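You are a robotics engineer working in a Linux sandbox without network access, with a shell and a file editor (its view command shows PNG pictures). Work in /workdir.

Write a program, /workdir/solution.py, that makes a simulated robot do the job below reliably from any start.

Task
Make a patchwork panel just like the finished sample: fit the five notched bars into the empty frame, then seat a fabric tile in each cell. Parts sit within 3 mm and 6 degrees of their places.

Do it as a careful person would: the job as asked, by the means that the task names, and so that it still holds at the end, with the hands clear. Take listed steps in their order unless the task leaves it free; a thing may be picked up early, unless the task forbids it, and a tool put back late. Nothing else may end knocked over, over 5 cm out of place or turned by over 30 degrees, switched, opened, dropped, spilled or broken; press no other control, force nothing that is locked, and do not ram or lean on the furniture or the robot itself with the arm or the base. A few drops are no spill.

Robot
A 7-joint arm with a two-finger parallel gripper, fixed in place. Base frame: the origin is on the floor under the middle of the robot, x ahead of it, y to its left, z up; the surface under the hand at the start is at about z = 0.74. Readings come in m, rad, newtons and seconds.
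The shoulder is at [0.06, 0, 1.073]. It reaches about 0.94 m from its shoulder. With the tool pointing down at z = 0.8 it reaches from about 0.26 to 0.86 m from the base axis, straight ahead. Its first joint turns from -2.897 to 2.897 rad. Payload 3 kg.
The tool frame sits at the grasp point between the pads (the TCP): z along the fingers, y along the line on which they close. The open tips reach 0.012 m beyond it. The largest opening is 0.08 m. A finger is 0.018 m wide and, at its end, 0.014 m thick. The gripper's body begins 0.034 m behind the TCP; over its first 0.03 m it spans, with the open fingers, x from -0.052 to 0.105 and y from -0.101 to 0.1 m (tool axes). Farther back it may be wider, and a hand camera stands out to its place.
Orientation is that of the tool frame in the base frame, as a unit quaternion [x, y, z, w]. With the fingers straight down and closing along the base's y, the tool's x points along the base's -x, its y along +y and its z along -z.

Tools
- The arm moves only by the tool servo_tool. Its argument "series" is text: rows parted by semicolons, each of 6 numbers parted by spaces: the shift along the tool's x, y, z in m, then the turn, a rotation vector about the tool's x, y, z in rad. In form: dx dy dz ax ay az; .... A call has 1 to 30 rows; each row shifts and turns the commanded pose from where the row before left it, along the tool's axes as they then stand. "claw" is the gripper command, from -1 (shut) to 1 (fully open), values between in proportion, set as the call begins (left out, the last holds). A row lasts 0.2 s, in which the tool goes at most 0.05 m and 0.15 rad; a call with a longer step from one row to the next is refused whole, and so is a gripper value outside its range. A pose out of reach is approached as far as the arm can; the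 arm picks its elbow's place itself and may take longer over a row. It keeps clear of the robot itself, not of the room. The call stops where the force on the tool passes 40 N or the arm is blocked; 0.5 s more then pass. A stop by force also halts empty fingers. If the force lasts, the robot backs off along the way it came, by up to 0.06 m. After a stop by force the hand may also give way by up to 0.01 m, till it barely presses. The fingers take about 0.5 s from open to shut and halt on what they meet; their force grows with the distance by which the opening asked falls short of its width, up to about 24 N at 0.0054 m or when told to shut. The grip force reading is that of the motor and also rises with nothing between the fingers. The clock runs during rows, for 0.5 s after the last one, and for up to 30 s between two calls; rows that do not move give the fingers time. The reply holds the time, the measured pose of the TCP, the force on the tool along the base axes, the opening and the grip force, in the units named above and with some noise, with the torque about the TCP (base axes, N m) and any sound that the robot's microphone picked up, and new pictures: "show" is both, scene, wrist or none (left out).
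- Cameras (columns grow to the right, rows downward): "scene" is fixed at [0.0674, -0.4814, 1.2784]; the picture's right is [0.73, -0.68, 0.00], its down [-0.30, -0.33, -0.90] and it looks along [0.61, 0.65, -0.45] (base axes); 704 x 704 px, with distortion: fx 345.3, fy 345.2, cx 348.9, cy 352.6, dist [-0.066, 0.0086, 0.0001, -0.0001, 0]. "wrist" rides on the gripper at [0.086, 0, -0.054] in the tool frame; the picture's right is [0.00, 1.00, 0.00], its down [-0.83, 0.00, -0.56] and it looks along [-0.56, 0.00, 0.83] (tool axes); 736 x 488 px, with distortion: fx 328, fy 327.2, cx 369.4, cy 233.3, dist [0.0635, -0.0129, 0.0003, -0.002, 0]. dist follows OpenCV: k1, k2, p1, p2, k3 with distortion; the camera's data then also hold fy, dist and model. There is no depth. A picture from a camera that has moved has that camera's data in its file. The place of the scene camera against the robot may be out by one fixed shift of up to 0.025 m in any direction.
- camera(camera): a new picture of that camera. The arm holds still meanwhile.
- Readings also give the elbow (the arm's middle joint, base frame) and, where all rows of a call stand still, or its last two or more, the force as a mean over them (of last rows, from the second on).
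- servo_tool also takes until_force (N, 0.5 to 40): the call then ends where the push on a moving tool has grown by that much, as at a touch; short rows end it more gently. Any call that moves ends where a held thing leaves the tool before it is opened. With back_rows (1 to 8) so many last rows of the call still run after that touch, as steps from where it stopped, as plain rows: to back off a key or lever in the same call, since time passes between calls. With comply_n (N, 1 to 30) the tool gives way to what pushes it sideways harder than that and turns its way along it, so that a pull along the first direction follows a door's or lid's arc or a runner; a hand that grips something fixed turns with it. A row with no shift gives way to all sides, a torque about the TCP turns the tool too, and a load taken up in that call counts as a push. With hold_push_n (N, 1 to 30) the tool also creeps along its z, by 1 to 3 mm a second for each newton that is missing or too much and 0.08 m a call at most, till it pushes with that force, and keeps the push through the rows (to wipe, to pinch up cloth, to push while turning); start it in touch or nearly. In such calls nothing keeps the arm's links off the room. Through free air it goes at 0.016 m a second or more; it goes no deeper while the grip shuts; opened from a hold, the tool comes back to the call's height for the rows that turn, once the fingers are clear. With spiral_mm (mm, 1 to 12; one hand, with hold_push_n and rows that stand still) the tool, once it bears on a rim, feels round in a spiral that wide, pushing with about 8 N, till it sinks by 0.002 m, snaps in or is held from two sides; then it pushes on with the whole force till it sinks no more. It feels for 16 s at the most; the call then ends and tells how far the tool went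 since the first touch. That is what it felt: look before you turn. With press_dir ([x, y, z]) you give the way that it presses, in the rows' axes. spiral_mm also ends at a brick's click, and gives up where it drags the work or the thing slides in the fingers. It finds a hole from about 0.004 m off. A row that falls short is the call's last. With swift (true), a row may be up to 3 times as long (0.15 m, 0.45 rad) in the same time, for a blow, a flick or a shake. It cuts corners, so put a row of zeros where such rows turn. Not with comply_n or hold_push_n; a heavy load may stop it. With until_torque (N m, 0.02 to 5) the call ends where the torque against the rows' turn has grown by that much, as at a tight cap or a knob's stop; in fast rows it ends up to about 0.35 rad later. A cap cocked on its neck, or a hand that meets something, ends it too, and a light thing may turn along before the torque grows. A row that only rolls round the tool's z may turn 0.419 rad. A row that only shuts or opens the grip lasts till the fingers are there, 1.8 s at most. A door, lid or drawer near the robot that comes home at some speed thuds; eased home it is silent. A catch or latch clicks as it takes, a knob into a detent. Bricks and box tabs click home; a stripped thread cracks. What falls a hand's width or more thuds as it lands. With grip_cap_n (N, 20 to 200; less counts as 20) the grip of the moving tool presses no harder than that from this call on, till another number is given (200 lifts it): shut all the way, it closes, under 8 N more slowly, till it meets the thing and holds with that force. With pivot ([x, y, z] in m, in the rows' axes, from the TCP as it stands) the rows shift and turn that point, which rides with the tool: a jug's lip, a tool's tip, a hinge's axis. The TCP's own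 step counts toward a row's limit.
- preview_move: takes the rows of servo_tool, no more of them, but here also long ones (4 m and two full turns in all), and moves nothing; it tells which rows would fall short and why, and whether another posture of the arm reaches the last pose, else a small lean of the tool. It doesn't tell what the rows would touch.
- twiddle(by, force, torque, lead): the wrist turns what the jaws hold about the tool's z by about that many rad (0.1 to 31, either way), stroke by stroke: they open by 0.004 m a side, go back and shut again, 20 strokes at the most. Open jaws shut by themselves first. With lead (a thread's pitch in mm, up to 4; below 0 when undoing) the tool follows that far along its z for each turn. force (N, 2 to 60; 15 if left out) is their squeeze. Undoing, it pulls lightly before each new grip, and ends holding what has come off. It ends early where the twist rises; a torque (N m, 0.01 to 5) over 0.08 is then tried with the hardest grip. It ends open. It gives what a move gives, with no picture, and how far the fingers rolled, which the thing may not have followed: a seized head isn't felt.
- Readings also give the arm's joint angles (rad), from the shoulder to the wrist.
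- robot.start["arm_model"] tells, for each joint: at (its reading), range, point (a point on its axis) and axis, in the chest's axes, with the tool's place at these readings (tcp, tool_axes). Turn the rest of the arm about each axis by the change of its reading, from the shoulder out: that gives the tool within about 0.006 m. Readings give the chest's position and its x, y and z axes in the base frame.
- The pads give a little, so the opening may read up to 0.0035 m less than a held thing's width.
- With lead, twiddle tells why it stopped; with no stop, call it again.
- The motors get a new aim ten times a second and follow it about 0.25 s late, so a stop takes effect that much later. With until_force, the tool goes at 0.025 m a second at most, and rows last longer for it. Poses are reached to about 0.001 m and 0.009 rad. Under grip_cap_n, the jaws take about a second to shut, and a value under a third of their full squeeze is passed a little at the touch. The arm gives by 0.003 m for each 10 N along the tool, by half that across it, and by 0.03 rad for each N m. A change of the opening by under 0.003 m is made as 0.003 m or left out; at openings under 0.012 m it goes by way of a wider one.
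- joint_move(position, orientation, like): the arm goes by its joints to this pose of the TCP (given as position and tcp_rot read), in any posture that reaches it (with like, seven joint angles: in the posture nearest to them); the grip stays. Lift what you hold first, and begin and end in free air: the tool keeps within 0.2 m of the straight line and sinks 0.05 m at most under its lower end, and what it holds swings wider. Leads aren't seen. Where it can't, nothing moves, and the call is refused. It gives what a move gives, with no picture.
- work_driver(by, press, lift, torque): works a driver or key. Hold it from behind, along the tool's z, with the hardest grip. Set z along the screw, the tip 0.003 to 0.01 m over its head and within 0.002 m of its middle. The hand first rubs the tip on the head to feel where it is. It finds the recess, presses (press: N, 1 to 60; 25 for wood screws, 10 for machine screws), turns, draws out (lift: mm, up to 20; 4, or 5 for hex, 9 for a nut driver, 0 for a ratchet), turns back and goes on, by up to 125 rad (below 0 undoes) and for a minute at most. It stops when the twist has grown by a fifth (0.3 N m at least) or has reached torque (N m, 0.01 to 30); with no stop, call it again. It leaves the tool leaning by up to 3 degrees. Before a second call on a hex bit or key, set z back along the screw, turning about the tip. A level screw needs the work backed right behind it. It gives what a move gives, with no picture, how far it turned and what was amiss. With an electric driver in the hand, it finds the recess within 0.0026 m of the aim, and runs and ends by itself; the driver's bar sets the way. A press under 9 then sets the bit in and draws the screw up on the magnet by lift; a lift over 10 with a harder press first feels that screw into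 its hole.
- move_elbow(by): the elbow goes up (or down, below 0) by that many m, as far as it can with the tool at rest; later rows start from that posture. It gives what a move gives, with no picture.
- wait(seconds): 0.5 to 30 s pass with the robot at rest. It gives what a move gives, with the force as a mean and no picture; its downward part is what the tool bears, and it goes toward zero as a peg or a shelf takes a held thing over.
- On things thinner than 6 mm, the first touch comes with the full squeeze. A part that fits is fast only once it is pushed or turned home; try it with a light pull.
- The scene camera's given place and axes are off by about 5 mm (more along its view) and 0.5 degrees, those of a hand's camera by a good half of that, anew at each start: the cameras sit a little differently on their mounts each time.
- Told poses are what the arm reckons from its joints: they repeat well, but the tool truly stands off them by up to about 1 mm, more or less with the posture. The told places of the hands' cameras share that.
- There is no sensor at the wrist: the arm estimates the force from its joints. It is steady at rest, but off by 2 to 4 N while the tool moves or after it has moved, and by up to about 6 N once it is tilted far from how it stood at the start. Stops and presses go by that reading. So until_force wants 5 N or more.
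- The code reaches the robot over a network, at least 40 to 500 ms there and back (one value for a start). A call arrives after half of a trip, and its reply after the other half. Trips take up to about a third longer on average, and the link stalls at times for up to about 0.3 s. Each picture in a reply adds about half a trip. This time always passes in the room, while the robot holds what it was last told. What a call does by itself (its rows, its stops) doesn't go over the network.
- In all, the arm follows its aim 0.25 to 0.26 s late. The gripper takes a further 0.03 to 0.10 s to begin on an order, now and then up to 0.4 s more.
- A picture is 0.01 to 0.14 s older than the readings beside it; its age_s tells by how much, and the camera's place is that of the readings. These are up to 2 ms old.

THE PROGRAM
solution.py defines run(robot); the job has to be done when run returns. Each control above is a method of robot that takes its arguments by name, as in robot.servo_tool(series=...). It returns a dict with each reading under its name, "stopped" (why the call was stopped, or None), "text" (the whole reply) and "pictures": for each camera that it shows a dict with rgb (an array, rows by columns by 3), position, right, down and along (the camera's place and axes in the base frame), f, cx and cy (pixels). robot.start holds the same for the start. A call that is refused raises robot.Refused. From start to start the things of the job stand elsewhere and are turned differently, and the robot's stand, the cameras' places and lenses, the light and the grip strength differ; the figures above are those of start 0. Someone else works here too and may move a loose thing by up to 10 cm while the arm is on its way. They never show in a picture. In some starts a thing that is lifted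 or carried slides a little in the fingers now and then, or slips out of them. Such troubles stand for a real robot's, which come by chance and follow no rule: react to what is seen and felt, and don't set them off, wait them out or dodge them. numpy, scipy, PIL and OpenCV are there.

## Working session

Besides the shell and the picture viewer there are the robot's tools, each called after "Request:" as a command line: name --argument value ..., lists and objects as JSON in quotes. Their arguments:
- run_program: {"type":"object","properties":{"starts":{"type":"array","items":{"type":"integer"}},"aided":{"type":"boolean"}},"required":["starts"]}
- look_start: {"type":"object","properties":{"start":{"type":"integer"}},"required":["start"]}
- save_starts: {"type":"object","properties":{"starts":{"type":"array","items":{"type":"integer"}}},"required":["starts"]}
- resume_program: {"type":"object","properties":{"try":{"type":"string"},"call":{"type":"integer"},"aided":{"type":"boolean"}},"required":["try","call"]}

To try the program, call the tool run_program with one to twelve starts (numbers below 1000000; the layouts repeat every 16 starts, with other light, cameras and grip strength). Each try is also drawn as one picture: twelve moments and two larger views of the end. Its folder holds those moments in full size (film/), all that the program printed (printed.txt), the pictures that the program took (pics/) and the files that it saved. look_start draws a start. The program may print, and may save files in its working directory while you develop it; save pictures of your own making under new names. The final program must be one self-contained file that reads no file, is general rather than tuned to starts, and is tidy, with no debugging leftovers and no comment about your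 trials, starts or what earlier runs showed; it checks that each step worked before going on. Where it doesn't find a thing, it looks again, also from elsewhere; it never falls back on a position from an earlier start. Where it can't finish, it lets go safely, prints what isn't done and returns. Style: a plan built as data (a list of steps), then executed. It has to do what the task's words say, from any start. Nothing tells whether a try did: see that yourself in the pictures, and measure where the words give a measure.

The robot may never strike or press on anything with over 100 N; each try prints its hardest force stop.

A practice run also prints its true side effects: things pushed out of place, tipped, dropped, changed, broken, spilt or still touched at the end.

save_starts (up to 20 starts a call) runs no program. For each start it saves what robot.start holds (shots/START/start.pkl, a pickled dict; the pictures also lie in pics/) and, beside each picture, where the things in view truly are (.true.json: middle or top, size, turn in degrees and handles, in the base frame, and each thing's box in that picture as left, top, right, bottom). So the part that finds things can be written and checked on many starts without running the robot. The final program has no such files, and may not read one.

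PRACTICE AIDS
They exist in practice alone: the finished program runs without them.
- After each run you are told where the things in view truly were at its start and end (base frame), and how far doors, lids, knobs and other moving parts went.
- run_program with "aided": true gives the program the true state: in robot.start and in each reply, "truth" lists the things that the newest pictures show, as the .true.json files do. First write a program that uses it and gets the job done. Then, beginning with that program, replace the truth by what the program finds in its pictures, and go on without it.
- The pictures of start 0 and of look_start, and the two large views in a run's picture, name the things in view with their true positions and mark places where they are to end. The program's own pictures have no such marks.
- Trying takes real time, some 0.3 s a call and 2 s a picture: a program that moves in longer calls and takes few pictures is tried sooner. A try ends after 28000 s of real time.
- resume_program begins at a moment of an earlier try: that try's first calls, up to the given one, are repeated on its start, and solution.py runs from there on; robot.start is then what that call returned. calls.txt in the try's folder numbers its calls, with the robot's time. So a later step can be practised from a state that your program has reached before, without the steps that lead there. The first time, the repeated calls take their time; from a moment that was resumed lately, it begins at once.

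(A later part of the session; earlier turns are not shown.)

```bash
cd /workdir && wc -l src/*.py && cat src/a_core.py src/b_shapes.py
```

```text
  149 src/a_core.py
  176 src/b_shapes.py
   99 src/c_view.py
  126 src/d_fit.py
  229 src/e_scene.py
  128 src/f_arm.py
  143 src/g_work.py
 1050 total
"""Build a patchwork panel like the sample: five lattice bars, then twelve tiles.

The hand camera surveys the table, reads the sample and calibrates itself on
the frame.  The plan is a list of steps; each step finds its part afresh, picks
it up, measures it in the fingers, lines it up with its place and checks the
result.  Lengths are in metres, angles in radians, poses are 4 x 4 matrices.
"""
import itertools
from collections import namedtuple

import cv2
import numpy as np
from scipy.optimize import least_squares
from scipy.spatial.transform import Rotation

# ---------------------------------------------------------------- dimensions

TABLE_Z = 0.74
PITCH = 0.0572
COLUMNS, ROWS = 4, 3
FRAME_LENGTH, FRAME_WIDTH, FRAME_HEIGHT = 0.2568, 0.1996, 0.024
FRAME_FLOOR = 0.010
OPENING_LENGTH, OPENING_WIDTH = 0.2208, 0.1636
SLOT_WIDTH, SLOT_DEPTH = 0.0088, 0.008
BAR_WIDTH, BAR_HEIGHT = 0.008, 0.014
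BAR_LENGTH = {"long": 0.236, "short": 0.1788}
BAR_COUNT = {"long": ROWS - 1, "short": COLUMNS - 1}
TILE_SIDE, TILE_HEIGHT = 0.0475, 0.0245
TILE_SHOULDER, TILE_BROW, TILE_BROW_SIDE = 0.0211, 0.0227, 0.0447
RACK_LENGTH, RACK_WIDTH, RACK_PLATE, RACK_PITCH, RACK_SEAT = 0.2, 0.15, 0.006, 0.04, 0.015
RAIL_INNER, RAIL_OUTER, RAIL_TOP = 0.052, 0.068, 0.0205
SAMPLE_SLOPE = np.radians(60)

QUARTER = np.pi / 2
UP = np.array([0.0, 0.0, 1.0])


class Trouble(Exception):
    """A step did not work out; the message says what was seen or felt."""


# ------------------------------------------------------------------ geometry

def pose(position=(0, 0, 0), rotation=None):
    result = np.eye(4)
    result[:3, 3] = position
    if rotation is not None:
        result[:3, :3] = rotation
    return result


def flat_pose(x, y, z, yaw=0.0):
    c, s = np.cos(yaw), np.sin(yaw)
    return np.array([[c, -s, 0, x], [s, c, 0, y], [0, 0, 1, z], [0, 0, 0, 1]], float)


def twist_pose(twist):
    """The pose for a shift (first three numbers) and a rotation vector."""
    return pose(twist[:3], Rotation.from_rotvec(twist[3:]).as_matrix())


def pose_twist(matrix):
    return np.r_[matrix[:3, 3], Rotation.from_matrix(matrix[:3, :3]).as_rotvec()]


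def inverse(matrix):
    return pose(-matrix[:3, :3].T @ matrix[:3, 3], matrix[:3, :3].T)


def apply(matrix, points):
    return np.asarray(points, float) @ matrix[:3, :3].T + matrix[:3, 3]


def yaw_of(matrix):
    return np.arctan2(matrix[1, 0], matrix[0, 0])


def tilt_of(matrix):
    return np.arccos(np.clip(matrix[2, 2], -1, 1))


def wrap(angle, period=2 * np.pi):
    return (angle + period / 2) % period - period / 2


def unit(vectors):
    return vectors / np.maximum(np.linalg.norm(vectors, axis=-1, keepdims=True), 1e-12)


def grid(*axes):
    return np.stack(np.meshgrid(*axes, indexing="ij"), -1).reshape(-1, len(axes))


class Boxes(namedtuple("Boxes", "centre axes half")):
    """Oriented boxes: centres (n, 3), axes as columns (n, 3, 3), half sizes (n, 3)."""

    @staticmethod
    def spanning(spans):
        """Boxes from rows of (x0, x1, y0, y1, z0, z1)."""
        spans = np.array(spans, float).reshape(-1, 3, 2)
        return Boxes(spans.mean(2), np.tile(np.eye(3), (len(spans), 1, 1)),
                     abs(spans[..., 1] - spans[..., 0]) / 2)

    @staticmethod
    def joined(groups):
        return Boxes(*(np.concatenate(field) for field in zip(Boxes.spanning([]), *groups)))

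    def moved(self, matrix):
        return Boxes(apply(matrix, self.centre), matrix[:3, :3] @ self.axes, self.half)

    def grown(self, margin):
        return Boxes(self.centre, self.axes, self.half + margin)

    def chosen(self, which):
        return Boxes(self.centre[which], self.axes[which], self.half[which])

    def lattice(self, count=2):
        """For each box, count ** 3 points that fill it; by default its corners."""
        steps = grid(*[np.linspace(-1, 1, count)] * 3)
        return self.centre[:, None] + np.einsum("nij,nkj->nki", self.axes, steps * self.half[:, None])

    def hide(self, eye, points):
        """Which points have a box between them and the eye."""
        hidden = np.zeros(len(points), bool)
        for centre, axes, half in zip(*self):
            start, ray = (eye - centre) @ axes, (points - eye) @ axes + 1e-12
            first, second = (-half - start) / ray, (half - start) / ray
            enter, leave = np.minimum(first, second).max(1), np.maximum(first, second).min(1)
            hidden |= (enter < leave) & (enter < 1) & (leave > 0)
        return hidden

    def gaps(self, other):
        """Separation of every pair of boxes (below 0: overlap), by separating axes."""
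        offset = other.centre[None] - self.centre[:, None]
        result = (np.linalg.norm(offset, axis=2) - np.linalg.norm(self.half, axis=1)[:, None]
                  - np.linalg.norm(other.half, axis=1)[None])
        i, j = np.nonzero(result < 0.03)
        a, b = self.axes[i].transpose(0, 2, 1), other.axes[j].transpose(0, 2, 1)
        crossed = unit(np.cross(a[:, :, None], b[:, None]).reshape(-1, 9, 3))
        lines = np.concatenate([a, b, crossed], 1)
        apart = (abs(lines @ offset[i, j, :, None]) - abs(lines @ self.axes[i]) @ self.half[i, :, None]
                 - abs(lines @ other.axes[j]) @ other.half[j, :, None])[..., 0]
        result[i, j] = np.where(lines.any(2), apart, -1).max(1)
        return result


NOTHING = Boxes.spanning([])


# -------------------------------------------------------------------- shapes

class Shape:
    """Boxes (for collisions and occlusion) and sampled edges (for fitting).

    An edge is (start, end, normal of one face, normal of the other face).
    """

    def __init__(self, boxes, edges=(), spacing=0.004, rounding=0.0, outline_only=False):
        self.boxes, self.rounding, self.outline_only = boxes, rounding, outline_only
        rows = []
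        for start, end, first, second in (np.array(edge, float) for edge in edges):
            length = np.linalg.norm(end - start)
            count = max(5, round(length / spacing))
            inset = min(0.002 / length, 0.22)
            for share in np.linspace(inset, 1 - inset, count):
                rows.append([start + share * (end - start), unit(end - start), unit(first), unit(second)])
        self.point, self.tangent, self.first, self.second = np.reshape(rows, (-1, 4, 3)).transpose(1, 0, 2)


def mirrored(edges, *axes):
    """The edges together with their mirror images in the given axes."""
    edges = np.array(edges, float)
    for axis in axes:
        edges = np.concatenate([edges, edges * np.where(np.arange(3) == axis, -1, 1)])
    return list(edges)


def lattice_lines(cells):
    """Where the bars run between so many cells."""
    return (np.arange(1, cells) - cells / 2) * PITCH


def stretches(length, gaps):
    """What is left of a line of this length between slots at the given places."""
    cuts = [-length / 2] + [gap + side * SLOT_WIDTH / 2 for gap in gaps for side in (-1, 1)] + [length / 2]
    return list(zip(cuts[::2], cuts[1::2]))


def frame_shape():
    """Origin on the table under the middle, x along the length."""
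    def long_walls(length, width, inner_length, inner_width, cells):
        z, outer, inner = FRAME_HEIGHT, width / 2, inner_width / 2
        back, half = inner + SLOT_DEPTH, SLOT_WIDTH / 2
        edges = [((-length / 2, outer, z), (length / 2, outer, z), UP, (0, 1, 0))]
        for a, b in stretches(inner_length, lattice_lines(cells)):
            edges.append(((a, inner, z), (b, inner, z), UP, (0, -1, 0)))
        for x in lattice_lines(cells):
            edges.append(((x - half, back, z), (x + half, back, z), UP, (0, -1, 0)))
            edges += [((x + s * half, inner, z), (x + s * half, back, z), UP, (-s, 0, 0)) for s in (-1, 1)]
        spans = [(-length / 2, length / 2, s * back, s * outer, 0, z) for s in (-1, 1)]
        spans += [(a, b, s * inner, s * back, 0, z)
                  for a, b in stretches(length, lattice_lines(cells)) for s in (-1, 1)]
        return np.array(mirrored(edges, 1)), np.array(spans)

    edges, spans = long_walls(FRAME_LENGTH, FRAME_WIDTH, OPENING_LENGTH, OPENING_WIDTH, COLUMNS)
    end_edges, end_spans = long_walls(FRAME_WIDTH, FRAME_LENGTH, OPENING_WIDTH, OPENING_LENGTH, ROWS)
    floor = (-FRAME_LENGTH / 2, FRAME_LENGTH / 2, -FRAME_WIDTH / 2, FRAME_WIDTH / 2, 0, FRAME_FLOOR)
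    return Shape(Boxes.spanning([floor, *spans, *end_spans[:, [2, 3, 0, 1, 4, 5]]]),
                 [*edges, *end_edges[..., [1, 0, 2]]], spacing=0.004, rounding=0.0003)


def bar_shape(kind):
    """Origin under the middle, x along it; long bars are notched above, short ones below."""
    length, y, z = BAR_LENGTH[kind], BAR_WIDTH / 2, BAR_HEIGHT
    whole = [(-length / 2, length / 2)]
    cut = stretches(length, lattice_lines(COLUMNS if kind == "long" else ROWS))
    upper, lower = (cut, whole) if kind == "long" else (whole, cut)
    edges = []
    for pieces, level, outer, facing in ((upper, z / 2, z, UP), (lower, z / 2, 0, -UP)):
        for a, b in pieces:
            edges += mirrored([((a, y, outer), (b, y, outer), facing, (0, 1, 0))], 1)
            for x, side in ((a, -1), (b, 1)):
                edges.append(((x, -y, outer), (x, y, outer), facing, (side, 0, 0)))
                edges += mirrored([((x, y, level), (x, y, outer), (side, 0, 0), (0, 1, 0))], 1)
    spans = [(a, b, -y, y, z / 2, z) for a, b in upper] + [(a, b, -y, y, 0, z / 2) for a, b in lower]
    return Shape(Boxes.spanning(spans), edges, spacing=0.003, rounding=0.0006)


def tile_shape():
    """Origin under the middle; the blue half of a two-colour tile lies toward (1, 1)."""
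    side, top, low, high = TILE_SIDE / 2, TILE_BROW_SIDE / 2, TILE_SHOULDER, TILE_BROW
    bevel = np.array([high - low, 0, side - top])
    edges = np.array([((side, -side, 0), (side, side, 0), (1, 0, 0), -UP),
                      ((side, -side, low), (side, side, low), (1, 0, 0), bevel),
                      ((top, -top, high), (top, top, high), bevel, UP),
                      ((side, side, 0), (side, side, low), (1, 0, 0), (0, 1, 0))], float)
    turned = [edge @ flat_pose(0, 0, 0, k * QUARTER)[:3, :3].T for k in range(4) for edge in edges]
    return Shape(Boxes.spanning([(-side, side, -side, side, 0, low), (-0.018, 0.018, -0.018, 0.018, low, TILE_HEIGHT)]),
                 turned, spacing=0.002, outline_only=True)


def rack_shape():
    """Origin on the table under the middle; the bars lie along x, across two toothed rails."""
    x, y, z = RACK_WIDTH / 2, RACK_LENGTH / 2, RACK_PLATE
    teeth = stretches(RACK_LENGTH, RACK_PITCH * np.arange(-2, 3))
    edges = [((x, -y, z), (x, y, z), UP, (1, 0, 0))]
    edges += mirrored([((0, y, z), (RAIL_INNER, y, z), UP, (0, 1, 0))], 1)
    edges += [((rail, a, RAIL_TOP), (rail, b, RAIL_TOP), UP, (side, 0, 0))
              for a, b in teeth for rail, side in ((RAIL_INNER, -1), (RAIL_OUTER, 1))]
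    edges += mirrored([((RAIL_INNER, y, RAIL_TOP), (RAIL_OUTER, y, RAIL_TOP), UP, (0, 1, 0))], 1)
    spans = [(s * RAIL_INNER, s * RAIL_OUTER, a, b, 0, top)
             for a, b, top in [(-y, y, RACK_SEAT), *((a, b, RAIL_TOP) for a, b in teeth)] for s in (-1, 1)]
    return Shape(Boxes.spanning([(-x, x, -y, y, 0, z), *spans]), mirrored(edges, 0), rounding=0.0005)


# The sample panel on its easel, whose origin is on the table under the middle
# of its front edge, with x toward the back.  The panel's y runs up the slope.
PANEL_ON_EASEL = (pose((0.094, 0, 0.096), Rotation.from_euler("y", -SAMPLE_SLOPE).as_matrix())
                  @ flat_pose(0, 0, 0, -QUARTER))


def easel_shape():
    x, y = FRAME_LENGTH / 2, FRAME_WIDTH / 2
    stand = Boxes.spanning([(0, 0.184, -0.12, 0.12, 0, 0.008), (0, 0.02, -0.12, 0.12, 0, 0.037),
                            (0.07, 0.184, -0.1, 0.1, 0, 0.05), (0.12, 0.16, -0.1, 0.1, 0, 0.14)])
    panel = Boxes.spanning([(-x, x, -y, y, 0, FRAME_HEIGHT), (-0.11, 0.11, -0.082, 0.082, 0, 0.035)])
    rim = mirrored([((0, y, FRAME_HEIGHT), (x, y, FRAME_HEIGHT), UP, (0, 1, 0)),
                    ((x, -y, FRAME_HEIGHT), (x, y, FRAME_HEIGHT), UP, (1, 0, 0))], 0)
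    turn = PANEL_ON_EASEL[:3, :3].T
    edges = [(*apply(PANEL_ON_EASEL, edge[:2]), *(edge[2:] @ turn)) for edge in rim]
    edges.append(((0, -0.12, 0), (0, 0.12, 0), (-1, 0, 0), -UP))
    return Shape(Boxes.joined([stand, panel.moved(PANEL_ON_EASEL)]), edges)


def finger_boxes(opening):
    """The fingers in the tool frame: tips first, then their shanks."""
    gap = opening / 2
    parts = [(0.009, 0, 0.014, -0.006, 0.012), (0.0105, 0.005, 0.02, -0.016, -0.006),
             (0.0105, 0.009, 0.0265, -0.036, -0.016)]
    return Boxes.spanning([(-x, x, s * (gap + inner), s * (gap + outer), low, high)
                           for x, inner, outer, low, high in parts for s in (-1, 1)])


HAND = Boxes.spanning([
    (-0.019, 0.019, -0.095, 0.095, -0.044, -0.034),  # underside of the palm
    (-0.025, 0.025, -0.103, 0.101, -0.07, -0.044),   # palm
    (-0.032, 0.032, -0.105, 0.101, -0.13, -0.07),    # back of the hand
    (-0.053, -0.02, -0.025, 0.025, -0.095, -0.04),   # block opposite the camera
    (0.07, 0.111, -0.018, 0.018, -0.082, -0.041),    # camera
    (0.02, 0.08, -0.008, 0.008, -0.105, -0.062),     # camera boom
    (-0.055, 0.055, -0.075, 0.095, -0.28, -0.13)])   # wrist

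TILE_KINDS = ("red", "yellow", "blue", "two-colour")
SHAPES = {"frame": frame_shape(), "rack": rack_shape(), "easel": easel_shape(),
          **{kind: bar_shape(kind) for kind in BAR_LENGTH}, **dict.fromkeys(TILE_KINDS, tile_shape())}


class Body:
    """A thing on the table.  While it is held, its pose is in the tool frame."""

    def __init__(self, kind, matrix):
        self.kind, self.pose, self.held = kind, matrix, False
        self.seat = None       # its pose in the frame, once it is fitted
        self.last_view = None  # the view in which it was last measured

    @property
    def shape(self):
        return SHAPES[self.kind]

    @property
    def is_bar(self):
        return self.kind in BAR_LENGTH

    @property
    def xy(self):
        return self.pose[:2, 3]

    def pose_in(self, view):
        return view.tool @ self.pose if self.held else self.pose


def boxes_of(bodies):
    return Boxes.joined([body.shape.boxes.moved(body.pose) for body in bodies if not body.held])
```

```bash
cd /workdir && cat src/c_view.py src/d_fit.py
```

```text
# ------------------------------------------------------------------ pictures

OTHER, TABLE, DARK, WOOD, CREAM, RED, YELLOW, BLUE, HIDDEN = range(9)


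def tool_pose(reply):
    return pose(reply["position"], Rotation.from_quat(reply["tcp_rot"]).as_matrix())


def told_camera_pose(picture):
    axes = np.array([picture["right"], picture["down"], picture["along"]]).T
    return pose(picture["position"], Rotation.from_matrix(axes).as_matrix())


class Eye:
    """What is known about the hand camera: its mount and the table's tint in it."""

    def __init__(self, reply):
        self.told_mount = inverse(tool_pose(reply)) @ told_camera_pose(reply["pictures"]["wrist"])
        self.mount = self.told_mount.copy()
        self.tint = np.zeros(2)

    def learn_tint(self, views):
        """The commonest colour within reach of the arm is the table's."""
        spots = grid(np.arange(0.3, 0.9, 0.01), np.arange(-0.4, 0.4, 0.01), [TABLE_Z])
        tints = np.concatenate([view.sample(view.chroma(), spots[view.shows(spots)]) for view in views])
        counts, a, b = np.histogram2d(*tints.T, bins=100, range=[(-1, 1), (-1, 1)])
        i, j = np.unravel_index(cv2.GaussianBlur(counts, (0, 0), 1).argmax(), counts.shape)
        self.tint = np.median(tints[np.hypot(*(tints - (a[i] + 0.01, b[j] + 0.01)).T) < 0.08], axis=0)


class View:
    """A picture of the hand camera with the pose that it was taken from."""

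    def __init__(self, reply, eye):
        self.picture, self.eye = reply["pictures"]["wrist"], eye
        self.tool = told_camera_pose(self.picture) @ inverse(eye.told_mount)
        self.fingers = Boxes.joined([finger_boxes(reply["gripper_width"]), HAND.chosen([0])]).grown(0.0015)
        self.image = cv2.GaussianBlur(np.asarray(self.picture["rgb"], np.float32), (0, 0), 0.7)
        self._materials = None

    @property
    def camera(self):
        return self.tool @ self.eye.mount

    def project(self, points):
        local = apply(inverse(self.camera), points)
        depth = np.maximum(local[..., 2], 1e-4)
        x, y = local[..., 0] / depth, local[..., 1] / depth
        k1, k2, p1, p2, k3 = self.picture.get("dist", np.zeros(5))
        r2 = np.minimum(x * x + y * y, 2.5)
        radial = 1 + r2 * (k1 + r2 * (k2 + r2 * k3))
        xy = np.clip(x * y, -2, 2)
        u = x * radial + 2 * p1 * xy + p2 * (r2 + 2 * np.minimum(x * x, 2.5))
        v = y * radial + 2 * p2 * xy + p1 * (r2 + 2 * np.minimum(y * y, 2.5))
        return np.stack([self.picture["f"] * u + self.picture["cx"],
                         self.picture.get("fy", self.picture["f"]) * v + self.picture["cy"]], -1)

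    def shows(self, points, screens=NOTHING, border=3):
        """Which points are in the picture and hidden neither by the fingers nor by the screens."""
        pixels = self.project(points)
        seen = ((pixels > border) & (pixels < np.array(self.image.shape[1::-1]) - 1 - border)).all(1)
        blocks = Boxes.joined([self.fingers.moved(self.tool), screens])
        seen[seen] = ~blocks.hide(self.camera[:3, 3], points[seen])
        return seen

    def sample(self, image, points):
        pixels = np.rint(self.project(points)).astype(int)
        return image[np.clip(pixels[..., 1], 0, image.shape[0] - 1), np.clip(pixels[..., 0], 0, image.shape[1] - 1)]

    def chroma(self):
        """log(red / green) and log(blue / green): these hardly change with the shade."""
        logs = np.log(cv2.GaussianBlur(self.image, (0, 0), 0.8) + 8)
        return logs[..., ::2] - logs[..., 1:2]

    def materials(self, screens):
        """For each pixel its material; HIDDEN at the border, the fingers and the screens."""
        if self._materials is None:
            a, b = np.moveaxis(self.chroma() - self.eye.tint, 2, 0)
            warmth, pink = a - b, a + b
            rules = {RED: (a > 0.75) & (b > -0.55), YELLOW: b < -0.95, BLUE: warmth < -0.3,
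                     TABLE: (abs(warmth) < 0.16) & (abs(pink) < 0.14),
                     DARK: (warmth > 0.2) & (pink > -0.02), WOOD: warmth > 0.56, CREAM: warmth > 0.3}
            self._materials = np.select(list(rules.values()), list(rules), OTHER).astype(np.uint8)
        result, camera = self._materials.copy(), self.camera
        result[[0, -1]] = result[:, [0, -1]] = HIDDEN
        for points in Boxes.joined([self.fingers.moved(self.tool), screens]).lattice(9):
            local = apply(inverse(camera), points)
            points = points[np.hypot(local[:, 0], local[:, 1]) < 3 * local[:, 2]]
            if len(points):
                cv2.fillConvexPoly(result, cv2.convexHull(np.int32(np.rint(self.project(points)))), HIDDEN)
        return result

    def faces(self, points):
        """Which points of the table lie near enough and steeply enough below the camera."""
        offset = self.camera[:3, 3] - points
        return np.hypot(offset[..., 0], offset[..., 1]) < 1.25 * offset[..., 2]


# ------------------------------------------------------------ fitting shapes

# How far a pose may be off: shifts along, then turns about the body's x, y, z.
ON_TABLE = np.array([0.01, 0.01, 1e-5, 1e-5, 1e-5, 0.2])
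NEAR_TABLE = np.array([0.01, 0.01, 0.001, 0.004, 0.004, 0.2])
ANYWHERE = np.array([0.01, 0.01, 0.005, 0.03, 0.03, 0.2])
PROFILE_STEP = 0.5


class Trace:
    """A body's edges in one view, with the contrast found across each of them."""

    def __init__(self, body, view, screens, reach):
        shape, matrix = body.shape, body.pose_in(view)
        ray = unit(apply(inverse(matrix), view.camera[:3, 3]) - shape.point)
        first, second = (ray * shape.first).sum(1), (ray * shape.second).sum(1)
        outline = (first > 0) != (second > 0)
        crease = (np.minimum(first, second) > 0.2) & (not shape.outline_only)
        middle, grazing = unit(shape.first + shape.second), unit(np.cross(shape.tangent, ray))
        grazing *= np.sign((grazing * middle).sum(1))[:, None]
        local = shape.point + shape.rounding * (np.where(outline[:, None], grazing, middle) - shape.first - shape.second)
        blocks = Boxes.joined([screens.grown(-0.0004), shape.boxes.moved(matrix).grown(-0.0004 - shape.rounding / 2)])
        used = (outline | crease) & (abs((ray * shape.tangent).sum(1)) < 0.96)
        used[used] = view.shows(apply(matrix, local[used]), blocks)
        self.used, self.outline, local = used, outline[used], local[used]

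        self.pixels = view.project(apply(matrix, local))
        slopes = np.stack([view.project(apply(matrix, local + 1e-5 * axis)) - self.pixels for axis in np.eye(3)], 2) / 1e-5
        along = unit(np.einsum("nij,nj->ni", slopes, shape.tangent[used]))
        self.across = along[:, ::-1] * (-1, 1)
        shift = np.einsum("ni,nij->nj", self.across, slopes)
        self.jacobian = np.c_[shift, np.cross(local, shift)]

        count = int(np.ceil(reach(self.jacobian) / PROFILE_STEP)) + 2
        self.offsets = PROFILE_STEP * np.arange(-count, count + 1)
        self.contrast = np.zeros((len(local), len(self.offsets)))
        if len(local):
            line = (self.pixels[:, None] + self.offsets[:, None] * self.across[:, None]).astype(np.float32)
            profile = sum(cv2.remap(view.image, line + np.float32(side * along[:, None]), None, cv2.INTER_LINEAR,
                                    borderMode=cv2.BORDER_REPLICATE) for side in (-1.5, 0, 1.5)) / 3
            brightness = np.linalg.norm(profile.mean(1), axis=1)[:, None] + 40
            self.contrast = np.linalg.norm(np.gradient(profile, PROFILE_STEP, axis=1), axis=2) / brightness

    def nearest_edges(self):
        """For each sample: the offset of the likeliest edge in pixels, and whether there is one."""
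        before, here, after = self.contrast[:, :-2], self.contrast[:, 1:-1], self.contrast[:, 2:]
        offsets = self.offsets[1:-1]
        score = np.where((here > before) & (here >= after), here, 0) * np.exp(-(offsets / offsets[-1]) ** 2)
        rows, best = np.arange(len(score)), score.argmax(1)
        a, b, c = before[rows, best], here[rows, best], after[rows, best]
        found = (score[rows, best] > 0) & (b > 0.018)
        return offsets[best] + PROFILE_STEP * np.where(found, (a - c) / np.minimum(a - 2 * b + c, -1e-9) / 2, 0), found


def search_pose(body, view, screens, spans):
    """Move the body to the pose within the spans (a twist) whose edges meet the most contrast.

    The range is cut in three along each axis, again and again, keeping the
    pieces that could still hold the best pose.  Returns the evidence for it.
    """
    trace = Trace(body, view, screens, lambda jacobian: min(80, np.max(abs(jacobian) @ spans, initial=1)))
    if len(trace.pixels) < 12:
        return 0.0
    some = slice(None, None, 1 + len(trace.pixels) // 300)
    jacobian, evidence = trace.jacobian[some] / PROFILE_STEP, np.minimum(trace.contrast[some], 0.1) - 0.025
    twists, rows, middle = np.zeros((1, 6)), np.arange(len(jacobian)), len(trace.offsets) // 2
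    while True:
        cut = abs(jacobian).max(0) * spans > 1
        spans = np.where(cut, spans / 3, 0)
        twists = (twists[:, None] + 2 * spans * grid(*((0, -1, 1) if axis else [0] for axis in cut))).reshape(-1, 6)
        radii, bound = np.int32(abs(jacobian) @ spans), evidence.copy()
        for radius in np.unique(radii):
            bound[radii == radius] = cv2.dilate(evidence[radii == radius], np.ones((1, 2 * radius + 1), np.uint8))
        votes = bound[rows, np.clip(np.rint(twists @ jacobian.T).astype(int) + middle, 0, 2 * middle)].sum(1)
        twists = twists[np.argsort(-votes, kind="stable")[:200]]
        if not cut.any():
            body.pose = body.pose @ twist_pose(twists[0])
            return votes.max() * some.step


def refine_pose(body, view, screens, leeway):
    """Fit the body's edges to the picture; returns the share of them that were found in place."""
    start = body.pose
    for pixels in (4, 3, 2, 2):
        trace = Trace(body, view, screens, lambda _: pixels)
        offsets, found = trace.nearest_edges()
        if found.sum() < 12:
            body.pose = start
            return 0.0
        jacobian, offsets = trace.jacobian[found], offsets[found]
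        drift, twist, stiffness = pose_twist(inverse(start) @ body.pose), np.zeros(6), np.diag(4 / leeway ** 2)
        for scale in np.geomspace(pixels / 2, pixels / 5, 6):
            weighted = jacobian.T / (1 + ((offsets - jacobian @ twist) / scale) ** 2)
            twist = np.linalg.solve(weighted @ jacobian + stiffness, weighted @ offsets - stiffness @ drift)
        body.pose = body.pose @ twist_pose(twist)
    return np.sum(abs(offsets - jacobian @ twist) < 1) / len(found)


def fit_pose(body, view, screens, leeway=ON_TABLE, shift=0.006, turn=0.05):
    """Search over the table's plane, then refine; returns the share of edges found in place."""
    search_pose(body, view, screens, np.array([shift, shift, 0, 0, 0, turn]))
    return refine_pose(body, view, screens, leeway)


def calibrate_mount(eye, frame, views, screens):
    """Find the camera's mount and the frame's pose on which views from several sides agree."""
    sightings = []
    for view in views:
        seen = Body(frame.kind, frame.pose)
        if fit_pose(seen, view, screens, ANYWHERE, shift=0.009) > 0.5:
            sightings.append((view.tool, inverse(view.camera) @ seen.pose))
    if len(sightings) < 3:
        raise Trouble("the frame could not be measured from enough sides")

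    def unpack(x):
        return eye.told_mount @ twist_pose(x[:6]), frame.pose @ flat_pose(*x[6:])

    def errors(x):
        mount, place = unpack(x)
        misfits = [pose_twist(inverse(place) @ tool @ mount @ seen) / np.repeat([0.0004, 0.002], 3)
                   for tool, seen in sightings]
        return np.concatenate([*misfits, x[:6] / np.repeat([0.003, 0.005], 3), x[8:9] / 0.0005])

    eye.mount, frame.pose = unpack(least_squares(errors, np.zeros(10), x_scale=0.001, loss="soft_l1").x)
```

```bash
cd /workdir && cat src/e_scene.py src/f_arm.py
```

```text
# ------------------------------------------------------------ finding things

def likeness(*materials, partly=()):
    """For each material, how much it speaks for a probe's being in the right place."""
    scores = np.zeros(HIDDEN + 1)
    scores[list(partly)], scores[list(materials)], scores[HIDDEN] = 0.6, 1.0, 0.55
    return scores


def outline_points(length, width, z, count):
    share = np.linspace(-0.5, 0.5, count)
    return np.r_[grid(share * length, (-width / 2, width / 2), z), grid((-length / 2, length / 2), share[1:-1] * width, z)]


class Template:
    """Groups of probe points on and around a thing, each with the materials that it should show."""

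    def __init__(self, groups, yaws, step, seeds, accept, leeway=ON_TABLE):
        self.yaws, self.step, self.seeds, self.accept, self.leeway = yaws, step, seeds, accept, leeway
        self.points = np.concatenate([points for points, _ in groups])
        self.likeness = np.concatenate([np.tile(scores, (len(points), 1)) for points, scores in groups])
        self.weights = np.concatenate([np.full(len(points), 1 / len(points)) for points, _ in groups])

    def scores(self, view, materials, places, stride=1):
        """How well the thing would fit the picture at each place (x, y, yaw), from 0 to 1."""
        x, y, z = self.points[::stride].T
        c, s = np.cos(places[:, 2:]), np.sin(places[:, 2:])
        points = np.stack(np.broadcast_arrays(places[:, :1] + c * x - s * y, places[:, 1:2] + s * x + c * y, TABLE_Z + z), -1)
        matches = self.likeness[::stride][np.arange(len(x)), view.sample(materials, points)]
        return matches @ self.weights[::stride] / self.weights[::stride].sum()

    def best_place(self, view, screens):
        """The best score in this view, with its pose."""
        materials = view.materials(screens)
        spots = grid(np.arange(0.15, 1.05, self.step), np.arange(-0.8, 0.8, self.step), [TABLE_Z + self.points[0, 2]])
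        spots = spots[view.faces(spots) | (self.seeds is None)]
        spots = spots[np.isin(view.sample(materials, spots), self.seeds or range(HIDDEN))]
        if not len(spots):
            return 0.0, np.eye(4)
        places = np.c_[np.repeat(spots[:, :2], len(self.yaws), 0), np.tile(self.yaws, len(spots))]
        for stride, keep in ((13, 3000), (1, 1)):
            scores = np.concatenate([self.scores(view, materials, part, stride)
                                     for part in np.array_split(places, 1 + len(places) // 20000)])
            places = places[np.argsort(-scores)[:keep]]
        places = places + grid(*[np.linspace(-1, 1, 9)] * 3) * (self.step, self.step, self.yaws[1] - self.yaws[0])
        scores = self.scores(view, materials, places)
        x, y, yaw = places[scores > scores.max() - 0.004].mean(0)
        return scores.max(), flat_pose(x, y, TABLE_Z, yaw)


def cell_pose(column, row):
    """A tile's place, seen from the frame."""
    return flat_pose((column - (COLUMNS - 1) / 2) * PITCH, (row - (ROWS - 1) / 2) * PITCH, FRAME_FLOOR)


def make_templates():
    bare, dark, wood = likeness(TABLE), likeness(DARK, partly=[WOOD]), likeness(WOOD, partly=[DARK, CREAM])
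    fabric, solid = likeness(RED, YELLOW, BLUE, CREAM, partly=[WOOD, DARK, OTHER]), likeness(*range(DARK, HIDDEN))
    half_turn, across = np.radians(np.arange(-90, 90, 6)), np.linspace(-0.5, 0.5, 5)
    rim = outline_points(FRAME_LENGTH - 0.014, FRAME_WIDTH - 0.014, [FRAME_HEIGHT], 14)
    cells = np.concatenate([apply(cell_pose(*cell), grid((-0.012, 0.012), (-0.012, 0.012), [TILE_BROW]))
                            for cell in grid(range(COLUMNS), range(ROWS))])
    templates = {
        "easel": Template([(apply(PANEL_ON_EASEL, cells), fabric), (apply(PANEL_ON_EASEL, rim[rim[:, 1] > -0.08]), dark),
                           (grid([0.008], np.linspace(-0.11, 0.11, 12), [0.035]), wood),
                           (apply(PANEL_ON_EASEL, grid(lattice_lines(COLUMNS), across * 0.1, [FRAME_HEIGHT])), wood)],
                          np.radians(np.arange(-60, 61, 6)), 0.012, None, 0.8, ANYWHERE / 2),
        "frame": Template([(cells, solid), (rim, dark),
                           (outline_points(FRAME_LENGTH + 0.04, FRAME_WIDTH + 0.04, [0.012], 12), bare)],
                          half_turn, 0.01, list(range(DARK, HIDDEN)), 0.83, NEAR_TABLE),
        "rack": Template([(grid(across * 0.1, across * 0.15, [RACK_PLATE]), wood),
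                          (outline_points(RACK_WIDTH - 0.008, RACK_LENGTH - 0.008, [RACK_PLATE], 12), wood),
                          (outline_points(RACK_WIDTH + 0.03, RACK_LENGTH + 0.03, [0.01], 12), bare)],
                         half_turn, 0.008, [WOOD, DARK], 0.8),
        "red": Template([(outline_points(0.043, 0.043, (0.002, 0.02), 4), fabric),
                         (grid(across * 0.03, across * 0.03, [TILE_BROW]), fabric),
                         (outline_points(0.078, 0.078, [0.012], 6), bare)],
                        np.radians(np.arange(-45, 45, 10)), 0.005, [RED, YELLOW, BLUE, CREAM], 0.8)}
    for kind, length in BAR_LENGTH.items():
        along = np.linspace(-0.48, 0.48, 20) * length
        ends = grid((-1, 1), (-1, 0, 1), [1]) * (length / 2, 0.002, 0.006)
        templates[kind] = Template([(grid(along, [0], (0.004, 0.007)), wood), (ends * (0.95, 1, 1), wood),
                                    (grid(along, (-0.018, 0.018), [0.007]), bare), (ends * (1.15, 1, 1), bare)],
                                   np.radians(np.arange(-90, 90, 2.5)), 0.004, [WOOD], 0.8, NEAR_TABLE)
    return {**dict.fromkeys(TILE_KINDS, templates["red"]), **templates}


TEMPLATES = make_templates()


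def read_tile(matrix, views, screens=NOTHING):
    """The kind of the tile at this pose and the pose turned to suit it, or (None, pose)."""
    spots = grid(*[np.linspace(-0.019, 0.019, 10)] * 2, [TILE_BROW + 0.001])
    seen = np.array([view.sample(view.materials(screens), apply(matrix, spots)) for view in views])
    visible = (seen != HIDDEN).sum(0)
    if (visible > 0).mean() < 0.7:
        return None, matrix
    share = {material: (seen == material).sum(0)[visible > 0] / visible[visible > 0] for material in (RED, YELLOW, BLUE, CREAM)}
    scores = [(share[material].mean(), kind, 0) for material, kind in zip((RED, YELLOW, BLUE), TILE_KINDS)]
    for turns in range(4):
        blue_side = spots[visible > 0] @ flat_pose(0, 0, 0, turns * QUARTER)[:3, :3] @ (1, 1, 0) > 0
        scores.append((np.where(blue_side, share[BLUE], share[CREAM]).mean(), "two-colour", turns))
    score, kind, turns = max(scores)
    return (kind if score > 0.5 else None), matrix @ flat_pose(0, 0, 0, turns * QUARTER)


def bounds_of(bodies):
    """Few boxes that cover the bodies, to screen them off in a picture."""
    groups = []
    for body in bodies:
        boxes = body.shape.boxes
        if body.kind != "easel":
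            corners = boxes.lattice().reshape(-1, 3)
            boxes = Boxes.spanning(np.c_[corners.min(0), corners.max(0)])
        groups.append(boxes.moved(body.pose).grown(0.002))
    return Boxes.joined(groups)


class Scene:
    """What stands on the table, kept up to date from each look at it."""

    def __init__(self):
        self.bodies = []

    def all_of(self, *kinds):
        return [body for body in self.bodies if body.kind in kinds]

    def besides(self, *bodies):
        return [body for body in self.bodies if body not in bodies]

    def update(self, views):
        """Measure the known things again, forget those that have left, and add new ones."""
        for body in list(self.bodies):
            if body.seat is None and not body.held and not self.confirm(body, views):
                self.bodies.remove(body)
        for kind in ("easel", "frame", "rack"):
            if not self.all_of(kind):
                self.discover(kind, views)
        for frame in self.all_of("frame"):
            self.set_frame(frame.pose)
        for rack in self.all_of("rack"):
            for slot in range(-2, 3):
                self.read_slot(rack, slot, views)
        for kind in (*BAR_LENGTH, TILE_KINDS[0]):
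            while self.discover(kind, views):
                pass

    def set_frame(self, matrix):
        """Move the frame, with the parts in it, to this pose; it looks the same from both ends."""
        placed = [body for body in self.bodies if body.seat is not None]
        if placed and abs(wrap(yaw_of(matrix @ placed[0].seat) - yaw_of(placed[0].pose))) > QUARTER:
            matrix = matrix @ flat_pose(0, 0, 0, np.pi)
        self.all_of("frame")[0].pose = matrix
        for body in placed:
            body.pose = matrix @ body.seat

    def facing(self, body, views):
        """The views that show much of the body from a useful side, the best one first."""
        points, rated = apply(body.pose, body.shape.point), []
        screens = boxes_of([easel for easel in self.all_of("easel") if easel is not body])
        for view in views:
            share = view.shows(points, screens).mean()
            if share > 0.6 and (body.kind == "easel" or view.faces(body.pose[:3, 3])):
                rated.append((np.linalg.norm(view.camera[:3, 3] - body.pose[:3, 3]) / share ** 2, view))
        return [view for _, view in sorted(rated, key=lambda item: item[0])]

    def confirm(self, body, views):
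        """Measure the body again; False if the pictures show that it is not where it was."""
        views = self.facing(body, views)[:1]
        if not views or body.kind == "easel":
            return True
        trial = Body(body.kind, body.pose)
        share = fit_pose(trial, views[0], boxes_of(self.besides(body)), TEMPLATES[body.kind].leeway, shift=0.005)
        if DEBUG: print('  confirm', body.kind, np.round(body.xy, 3), round(share, 2), np.round(1000 * (trial.xy - body.xy), 1))
        if share < 0.5 or (body.kind in TILE_KINDS and read_tile(trial.pose, views)[0] != body.kind):
            return False
        body.pose, body.last_view = trial.pose, views[0]
        return True

    def discover(self, kind, views):
        """Add the thing of this kind that best explains what is left in the pictures."""
        template, screens = TEMPLATES[kind], bounds_of(self.besides(*(body for body in self.bodies if body.held)))
        accept = 0.92 if len(self.all_of(kind)) >= BAR_COUNT.get(kind, np.inf) else template.accept
        for _ in range(3):
            score, matrix = max((template.best_place(view, screens) for view in views), key=lambda found: found[0])
            if score < accept:
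                break
            body, others = Body(kind, matrix), boxes_of(self.bodies)
            near, share = self.facing(body, views), 0.0
            if near:
                share = fit_pose(body, near[0], others, template.leeway, max(template.step, 0.008), template.yaws[1] - template.yaws[0])
            if share > 0.5 and kind in TILE_KINDS:
                body.kind, body.pose = read_tile(body.pose, near[:2])
            if DEBUG: print('  discover', kind, body.kind, round(score, 2), round(share, 2), len(near), np.round(body.xy, 3), np.round(np.degrees(yaw_of(body.pose))))
            if share > 0.5 and body.kind:
                body.last_view = near[0]
                self.bodies.append(body)
                return True
            screens = Boxes.joined([screens, bounds_of([Body(kind, matrix)])])
        return False

    def read_slot(self, rack, slot, views):
        """Tell from how far wood runs along a slot of the rack whether a new bar lies in it."""
        seat, views = rack.pose @ flat_pose(0, slot * RACK_PITCH, RACK_SEAT), self.facing(rack, views)
        if any(body.is_bar and not body.held and np.linalg.norm(body.xy - seat[:2, 3]) < RACK_PITCH / 2 for body in self.bodies):
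            return
        outward, ends = np.arange(0.07, 0.15, 0.001), {}
        for view, side in itertools.product(views, (-1, 1)):
            seen = view.sample(view.materials(NOTHING), apply(seat, grid(side * outward, [0], [BAR_HEIGHT / 2])))
            beyond = np.argmax(~np.isin(seen, (WOOD, DARK, CREAM)))
            if seen[beyond] in (TABLE, OTHER):
                ends[side] = min(ends.get(side, 1), outward[beyond])
        length = 2 * np.mean(list(ends.values())) if ends else 0
        if DEBUG: print('  slot', slot, ends)
        if length > BAR_LENGTH["short"] - 0.004:
            bar = Body("long" if length > BAR_LENGTH["long"] - 0.01 else "short", seat)
            views, others = self.facing(bar, views)[:1], boxes_of(self.bodies)
            if views:
                search_pose(bar, views[0], others, np.array([0.015, 0.002, 0, 0, 0, 0]))
                share = refine_pose(bar, views[0], others, ON_TABLE)
                if DEBUG: print('     ', bar.kind, round(share, 2))
                if share > 0.5:
                    bar.last_view = views[0]
                    self.bodies.append(bar)


DEBUG = False


# ----------------------------------------------------------------------- arm

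SHOULDER = np.array([0.06, 0.0, 1.073])
ARM_SPAN, WRIST_LENGTH, WRIST_OFFSET = 0.7194, 0.207, 0.088
TURN_RANGE = np.radians([-105, 198])
DOWN = pose(rotation=np.diag([-1.0, 1.0, -1.0]))
FAST, STEADY, SLOW = (0.045, 0.14), (0.015, 0.05), (0.004, 0.02)
FULL_OPENING = 0.08


def hand_pose(position, yaw, lean=0.0, roll=0.0):
    """Fingers down and the camera looking toward yaw; a lean tips the fingers to the camera's side."""
    return pose(position, Rotation.from_euler("ZYX", [yaw, lean, roll]).as_matrix()) @ DOWN


def to_polar(tool):
    """Radius, bearing, height, turn against the bearing, lean and roll."""
    x, y = tool[:2, 3] - SHOULDER[:2]
    yaw, lean, roll = Rotation.from_matrix((tool @ DOWN)[:3, :3]).as_euler("ZYX")
    bearing, middle = np.arctan2(y, x), TURN_RANGE.mean()
    return np.array([np.hypot(x, y), bearing, tool[2, 3], wrap(yaw - bearing - middle) + middle, lean, roll])


def from_polar(polar):
    radius, bearing, z, turn, lean, roll = polar
    return hand_pose((SHOULDER[0] + radius * np.cos(bearing), radius * np.sin(bearing), z), bearing + turn, lean, roll)


def raised(matrix, height):
    return pose((0, 0, height)) @ matrix


def spare_reach(tool):
    """How much farther the arm could stretch with the hand turned like this."""
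    wrist, along = tool[:3, 3] - WRIST_LENGTH * tool[:3, 2] - SHOULDER, tool[:3, 2]
    return ARM_SPAN - np.hypot(wrist @ along, np.linalg.norm(np.cross(wrist, along)) - WRIST_OFFSET)


def reachable(tool, spare=0.004):
    radius, _, _, turn, _, _ = to_polar(tool)
    return spare_reach(tool) > spare and radius > 0.2 and TURN_RANGE[0] < turn < TURN_RANGE[1]


def hand_boxes(opening):
    return Boxes.joined([finger_boxes(opening), HAND.grown(0.004)])


def clearance(tools, carried, obstacles):
    """The least gap between what rides on the tool and the obstacles or the table."""
    boxes = Boxes.joined([carried.moved(tool) for tool in tools])
    return min(boxes.lattice()[..., 2].min() - TABLE_Z, boxes.gaps(obstacles).min(initial=1))


class Arm:
    """Moves the tool through poses in the base frame and keeps the latest readings."""

    def __init__(self, robot):
        self.robot, self.reply = robot, robot.start
        self.aim = self.tool
        self.opening = self.width

    @property
    def tool(self):
        return tool_pose(self.reply)

    @property
    def width(self):
        return self.reply["gripper_width"]

    def servo(self, rows, **options):
        series = "; ".join(" ".join(f"{number:.6f}" for number in row) for row in rows)
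        self.reply = self.robot.servo_tool(series=series, **options)
        return self.reply["stopped"] or "out of reach" in self.reply["text"]

    def follow(self, goals, pace=FAST, rest=0, **options):
        """Go straight from pose to pose; returns False if the move was cut short."""
        poses = [self.aim]
        for goal in goals:
            start, step = poses[-1], pose_twist(inverse(poses[-1]) @ goal)
            count = int(np.ceil(max(np.linalg.norm(step[:3]) / pace[0], np.linalg.norm(step[3:]) / pace[1], 1e-9)))
            poses += [start @ twist_pose(step * (k + 1) / count) for k in range(count)]
        rows = [pose_twist(inverse(a) @ b) for a, b in zip(poses, poses[1:])] + [np.zeros(6)] * rest
        for first in range(0, len(rows), 30):
            if self.servo(rows[first:first + 30], **options):
                self.aim = self.tool
                return False
        self.aim = poses[-1]
        return True

    def move(self, *goals, pace=FAST, **options):
        if not self.follow(goals, pace, **options):
            raise Trouble(f"the arm was stopped: {self.reply['stopped'] or 'out of reach'}")

    def settle(self, goal, shift=0.0007, turn=0.008):
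        """Trim the aim until the measured pose is near the goal."""
        for _ in range(3):
            error = pose_twist(inverse(self.tool) @ goal)
            if np.linalg.norm(error[:3]) < shift and np.linalg.norm(error[3:]) < turn:
                break
            self.move(self.aim @ twist_pose(error), pace=STEADY, rest=1)

    def set_opening(self, opening):
        self.opening = opening
        self.servo([np.zeros(6)] * 2, claw=2 * opening / FULL_OPENING - 1)

    def travel(self, goal, carried, obstacles):
        """Rise, cross above everything in the way, and come down on the goal."""
        start, end = to_polar(self.aim), to_polar(goal)
        for lift, radius in itertools.product((0, 0.02, 0.05, 0.1, 0.17, 0.24), (0.9, 0.74, 0.62)):
            corners = np.array([start, start, end, end])
            corners[:, 2] = max(start[2], end[2], min(start[2], end[2]) + lift)
            corners[1:3, 0] = np.minimum(corners[1:3, 0], radius)
            route = []
            for a, b in zip(corners, corners[1:]):
                change = abs(b - a)
                count = np.ceil(max(np.hypot(change[0], change[1] * max(a[0], b[0])) / 0.04,
                                    (abs((b - a)[1] + (b - a)[3]) + change[4] + change[5]) / 0.13))
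                route += [from_polar(polar) for polar in np.linspace(a, b, int(count), endpoint=False)]
            route.append(from_polar(corners[-1]))
            if min(map(spare_reach, route)) > 0.001 and clearance(route, carried, obstacles) > 0.015:
                self.move(*route, goal, rest=1)
                if abs(self.reply["joint angles"][2]) > 0.5:
                    self.reply = self.robot.move_elbow(by=0.3)
                    self.aim = self.tool
                return
        raise Trouble("no free way there")
```

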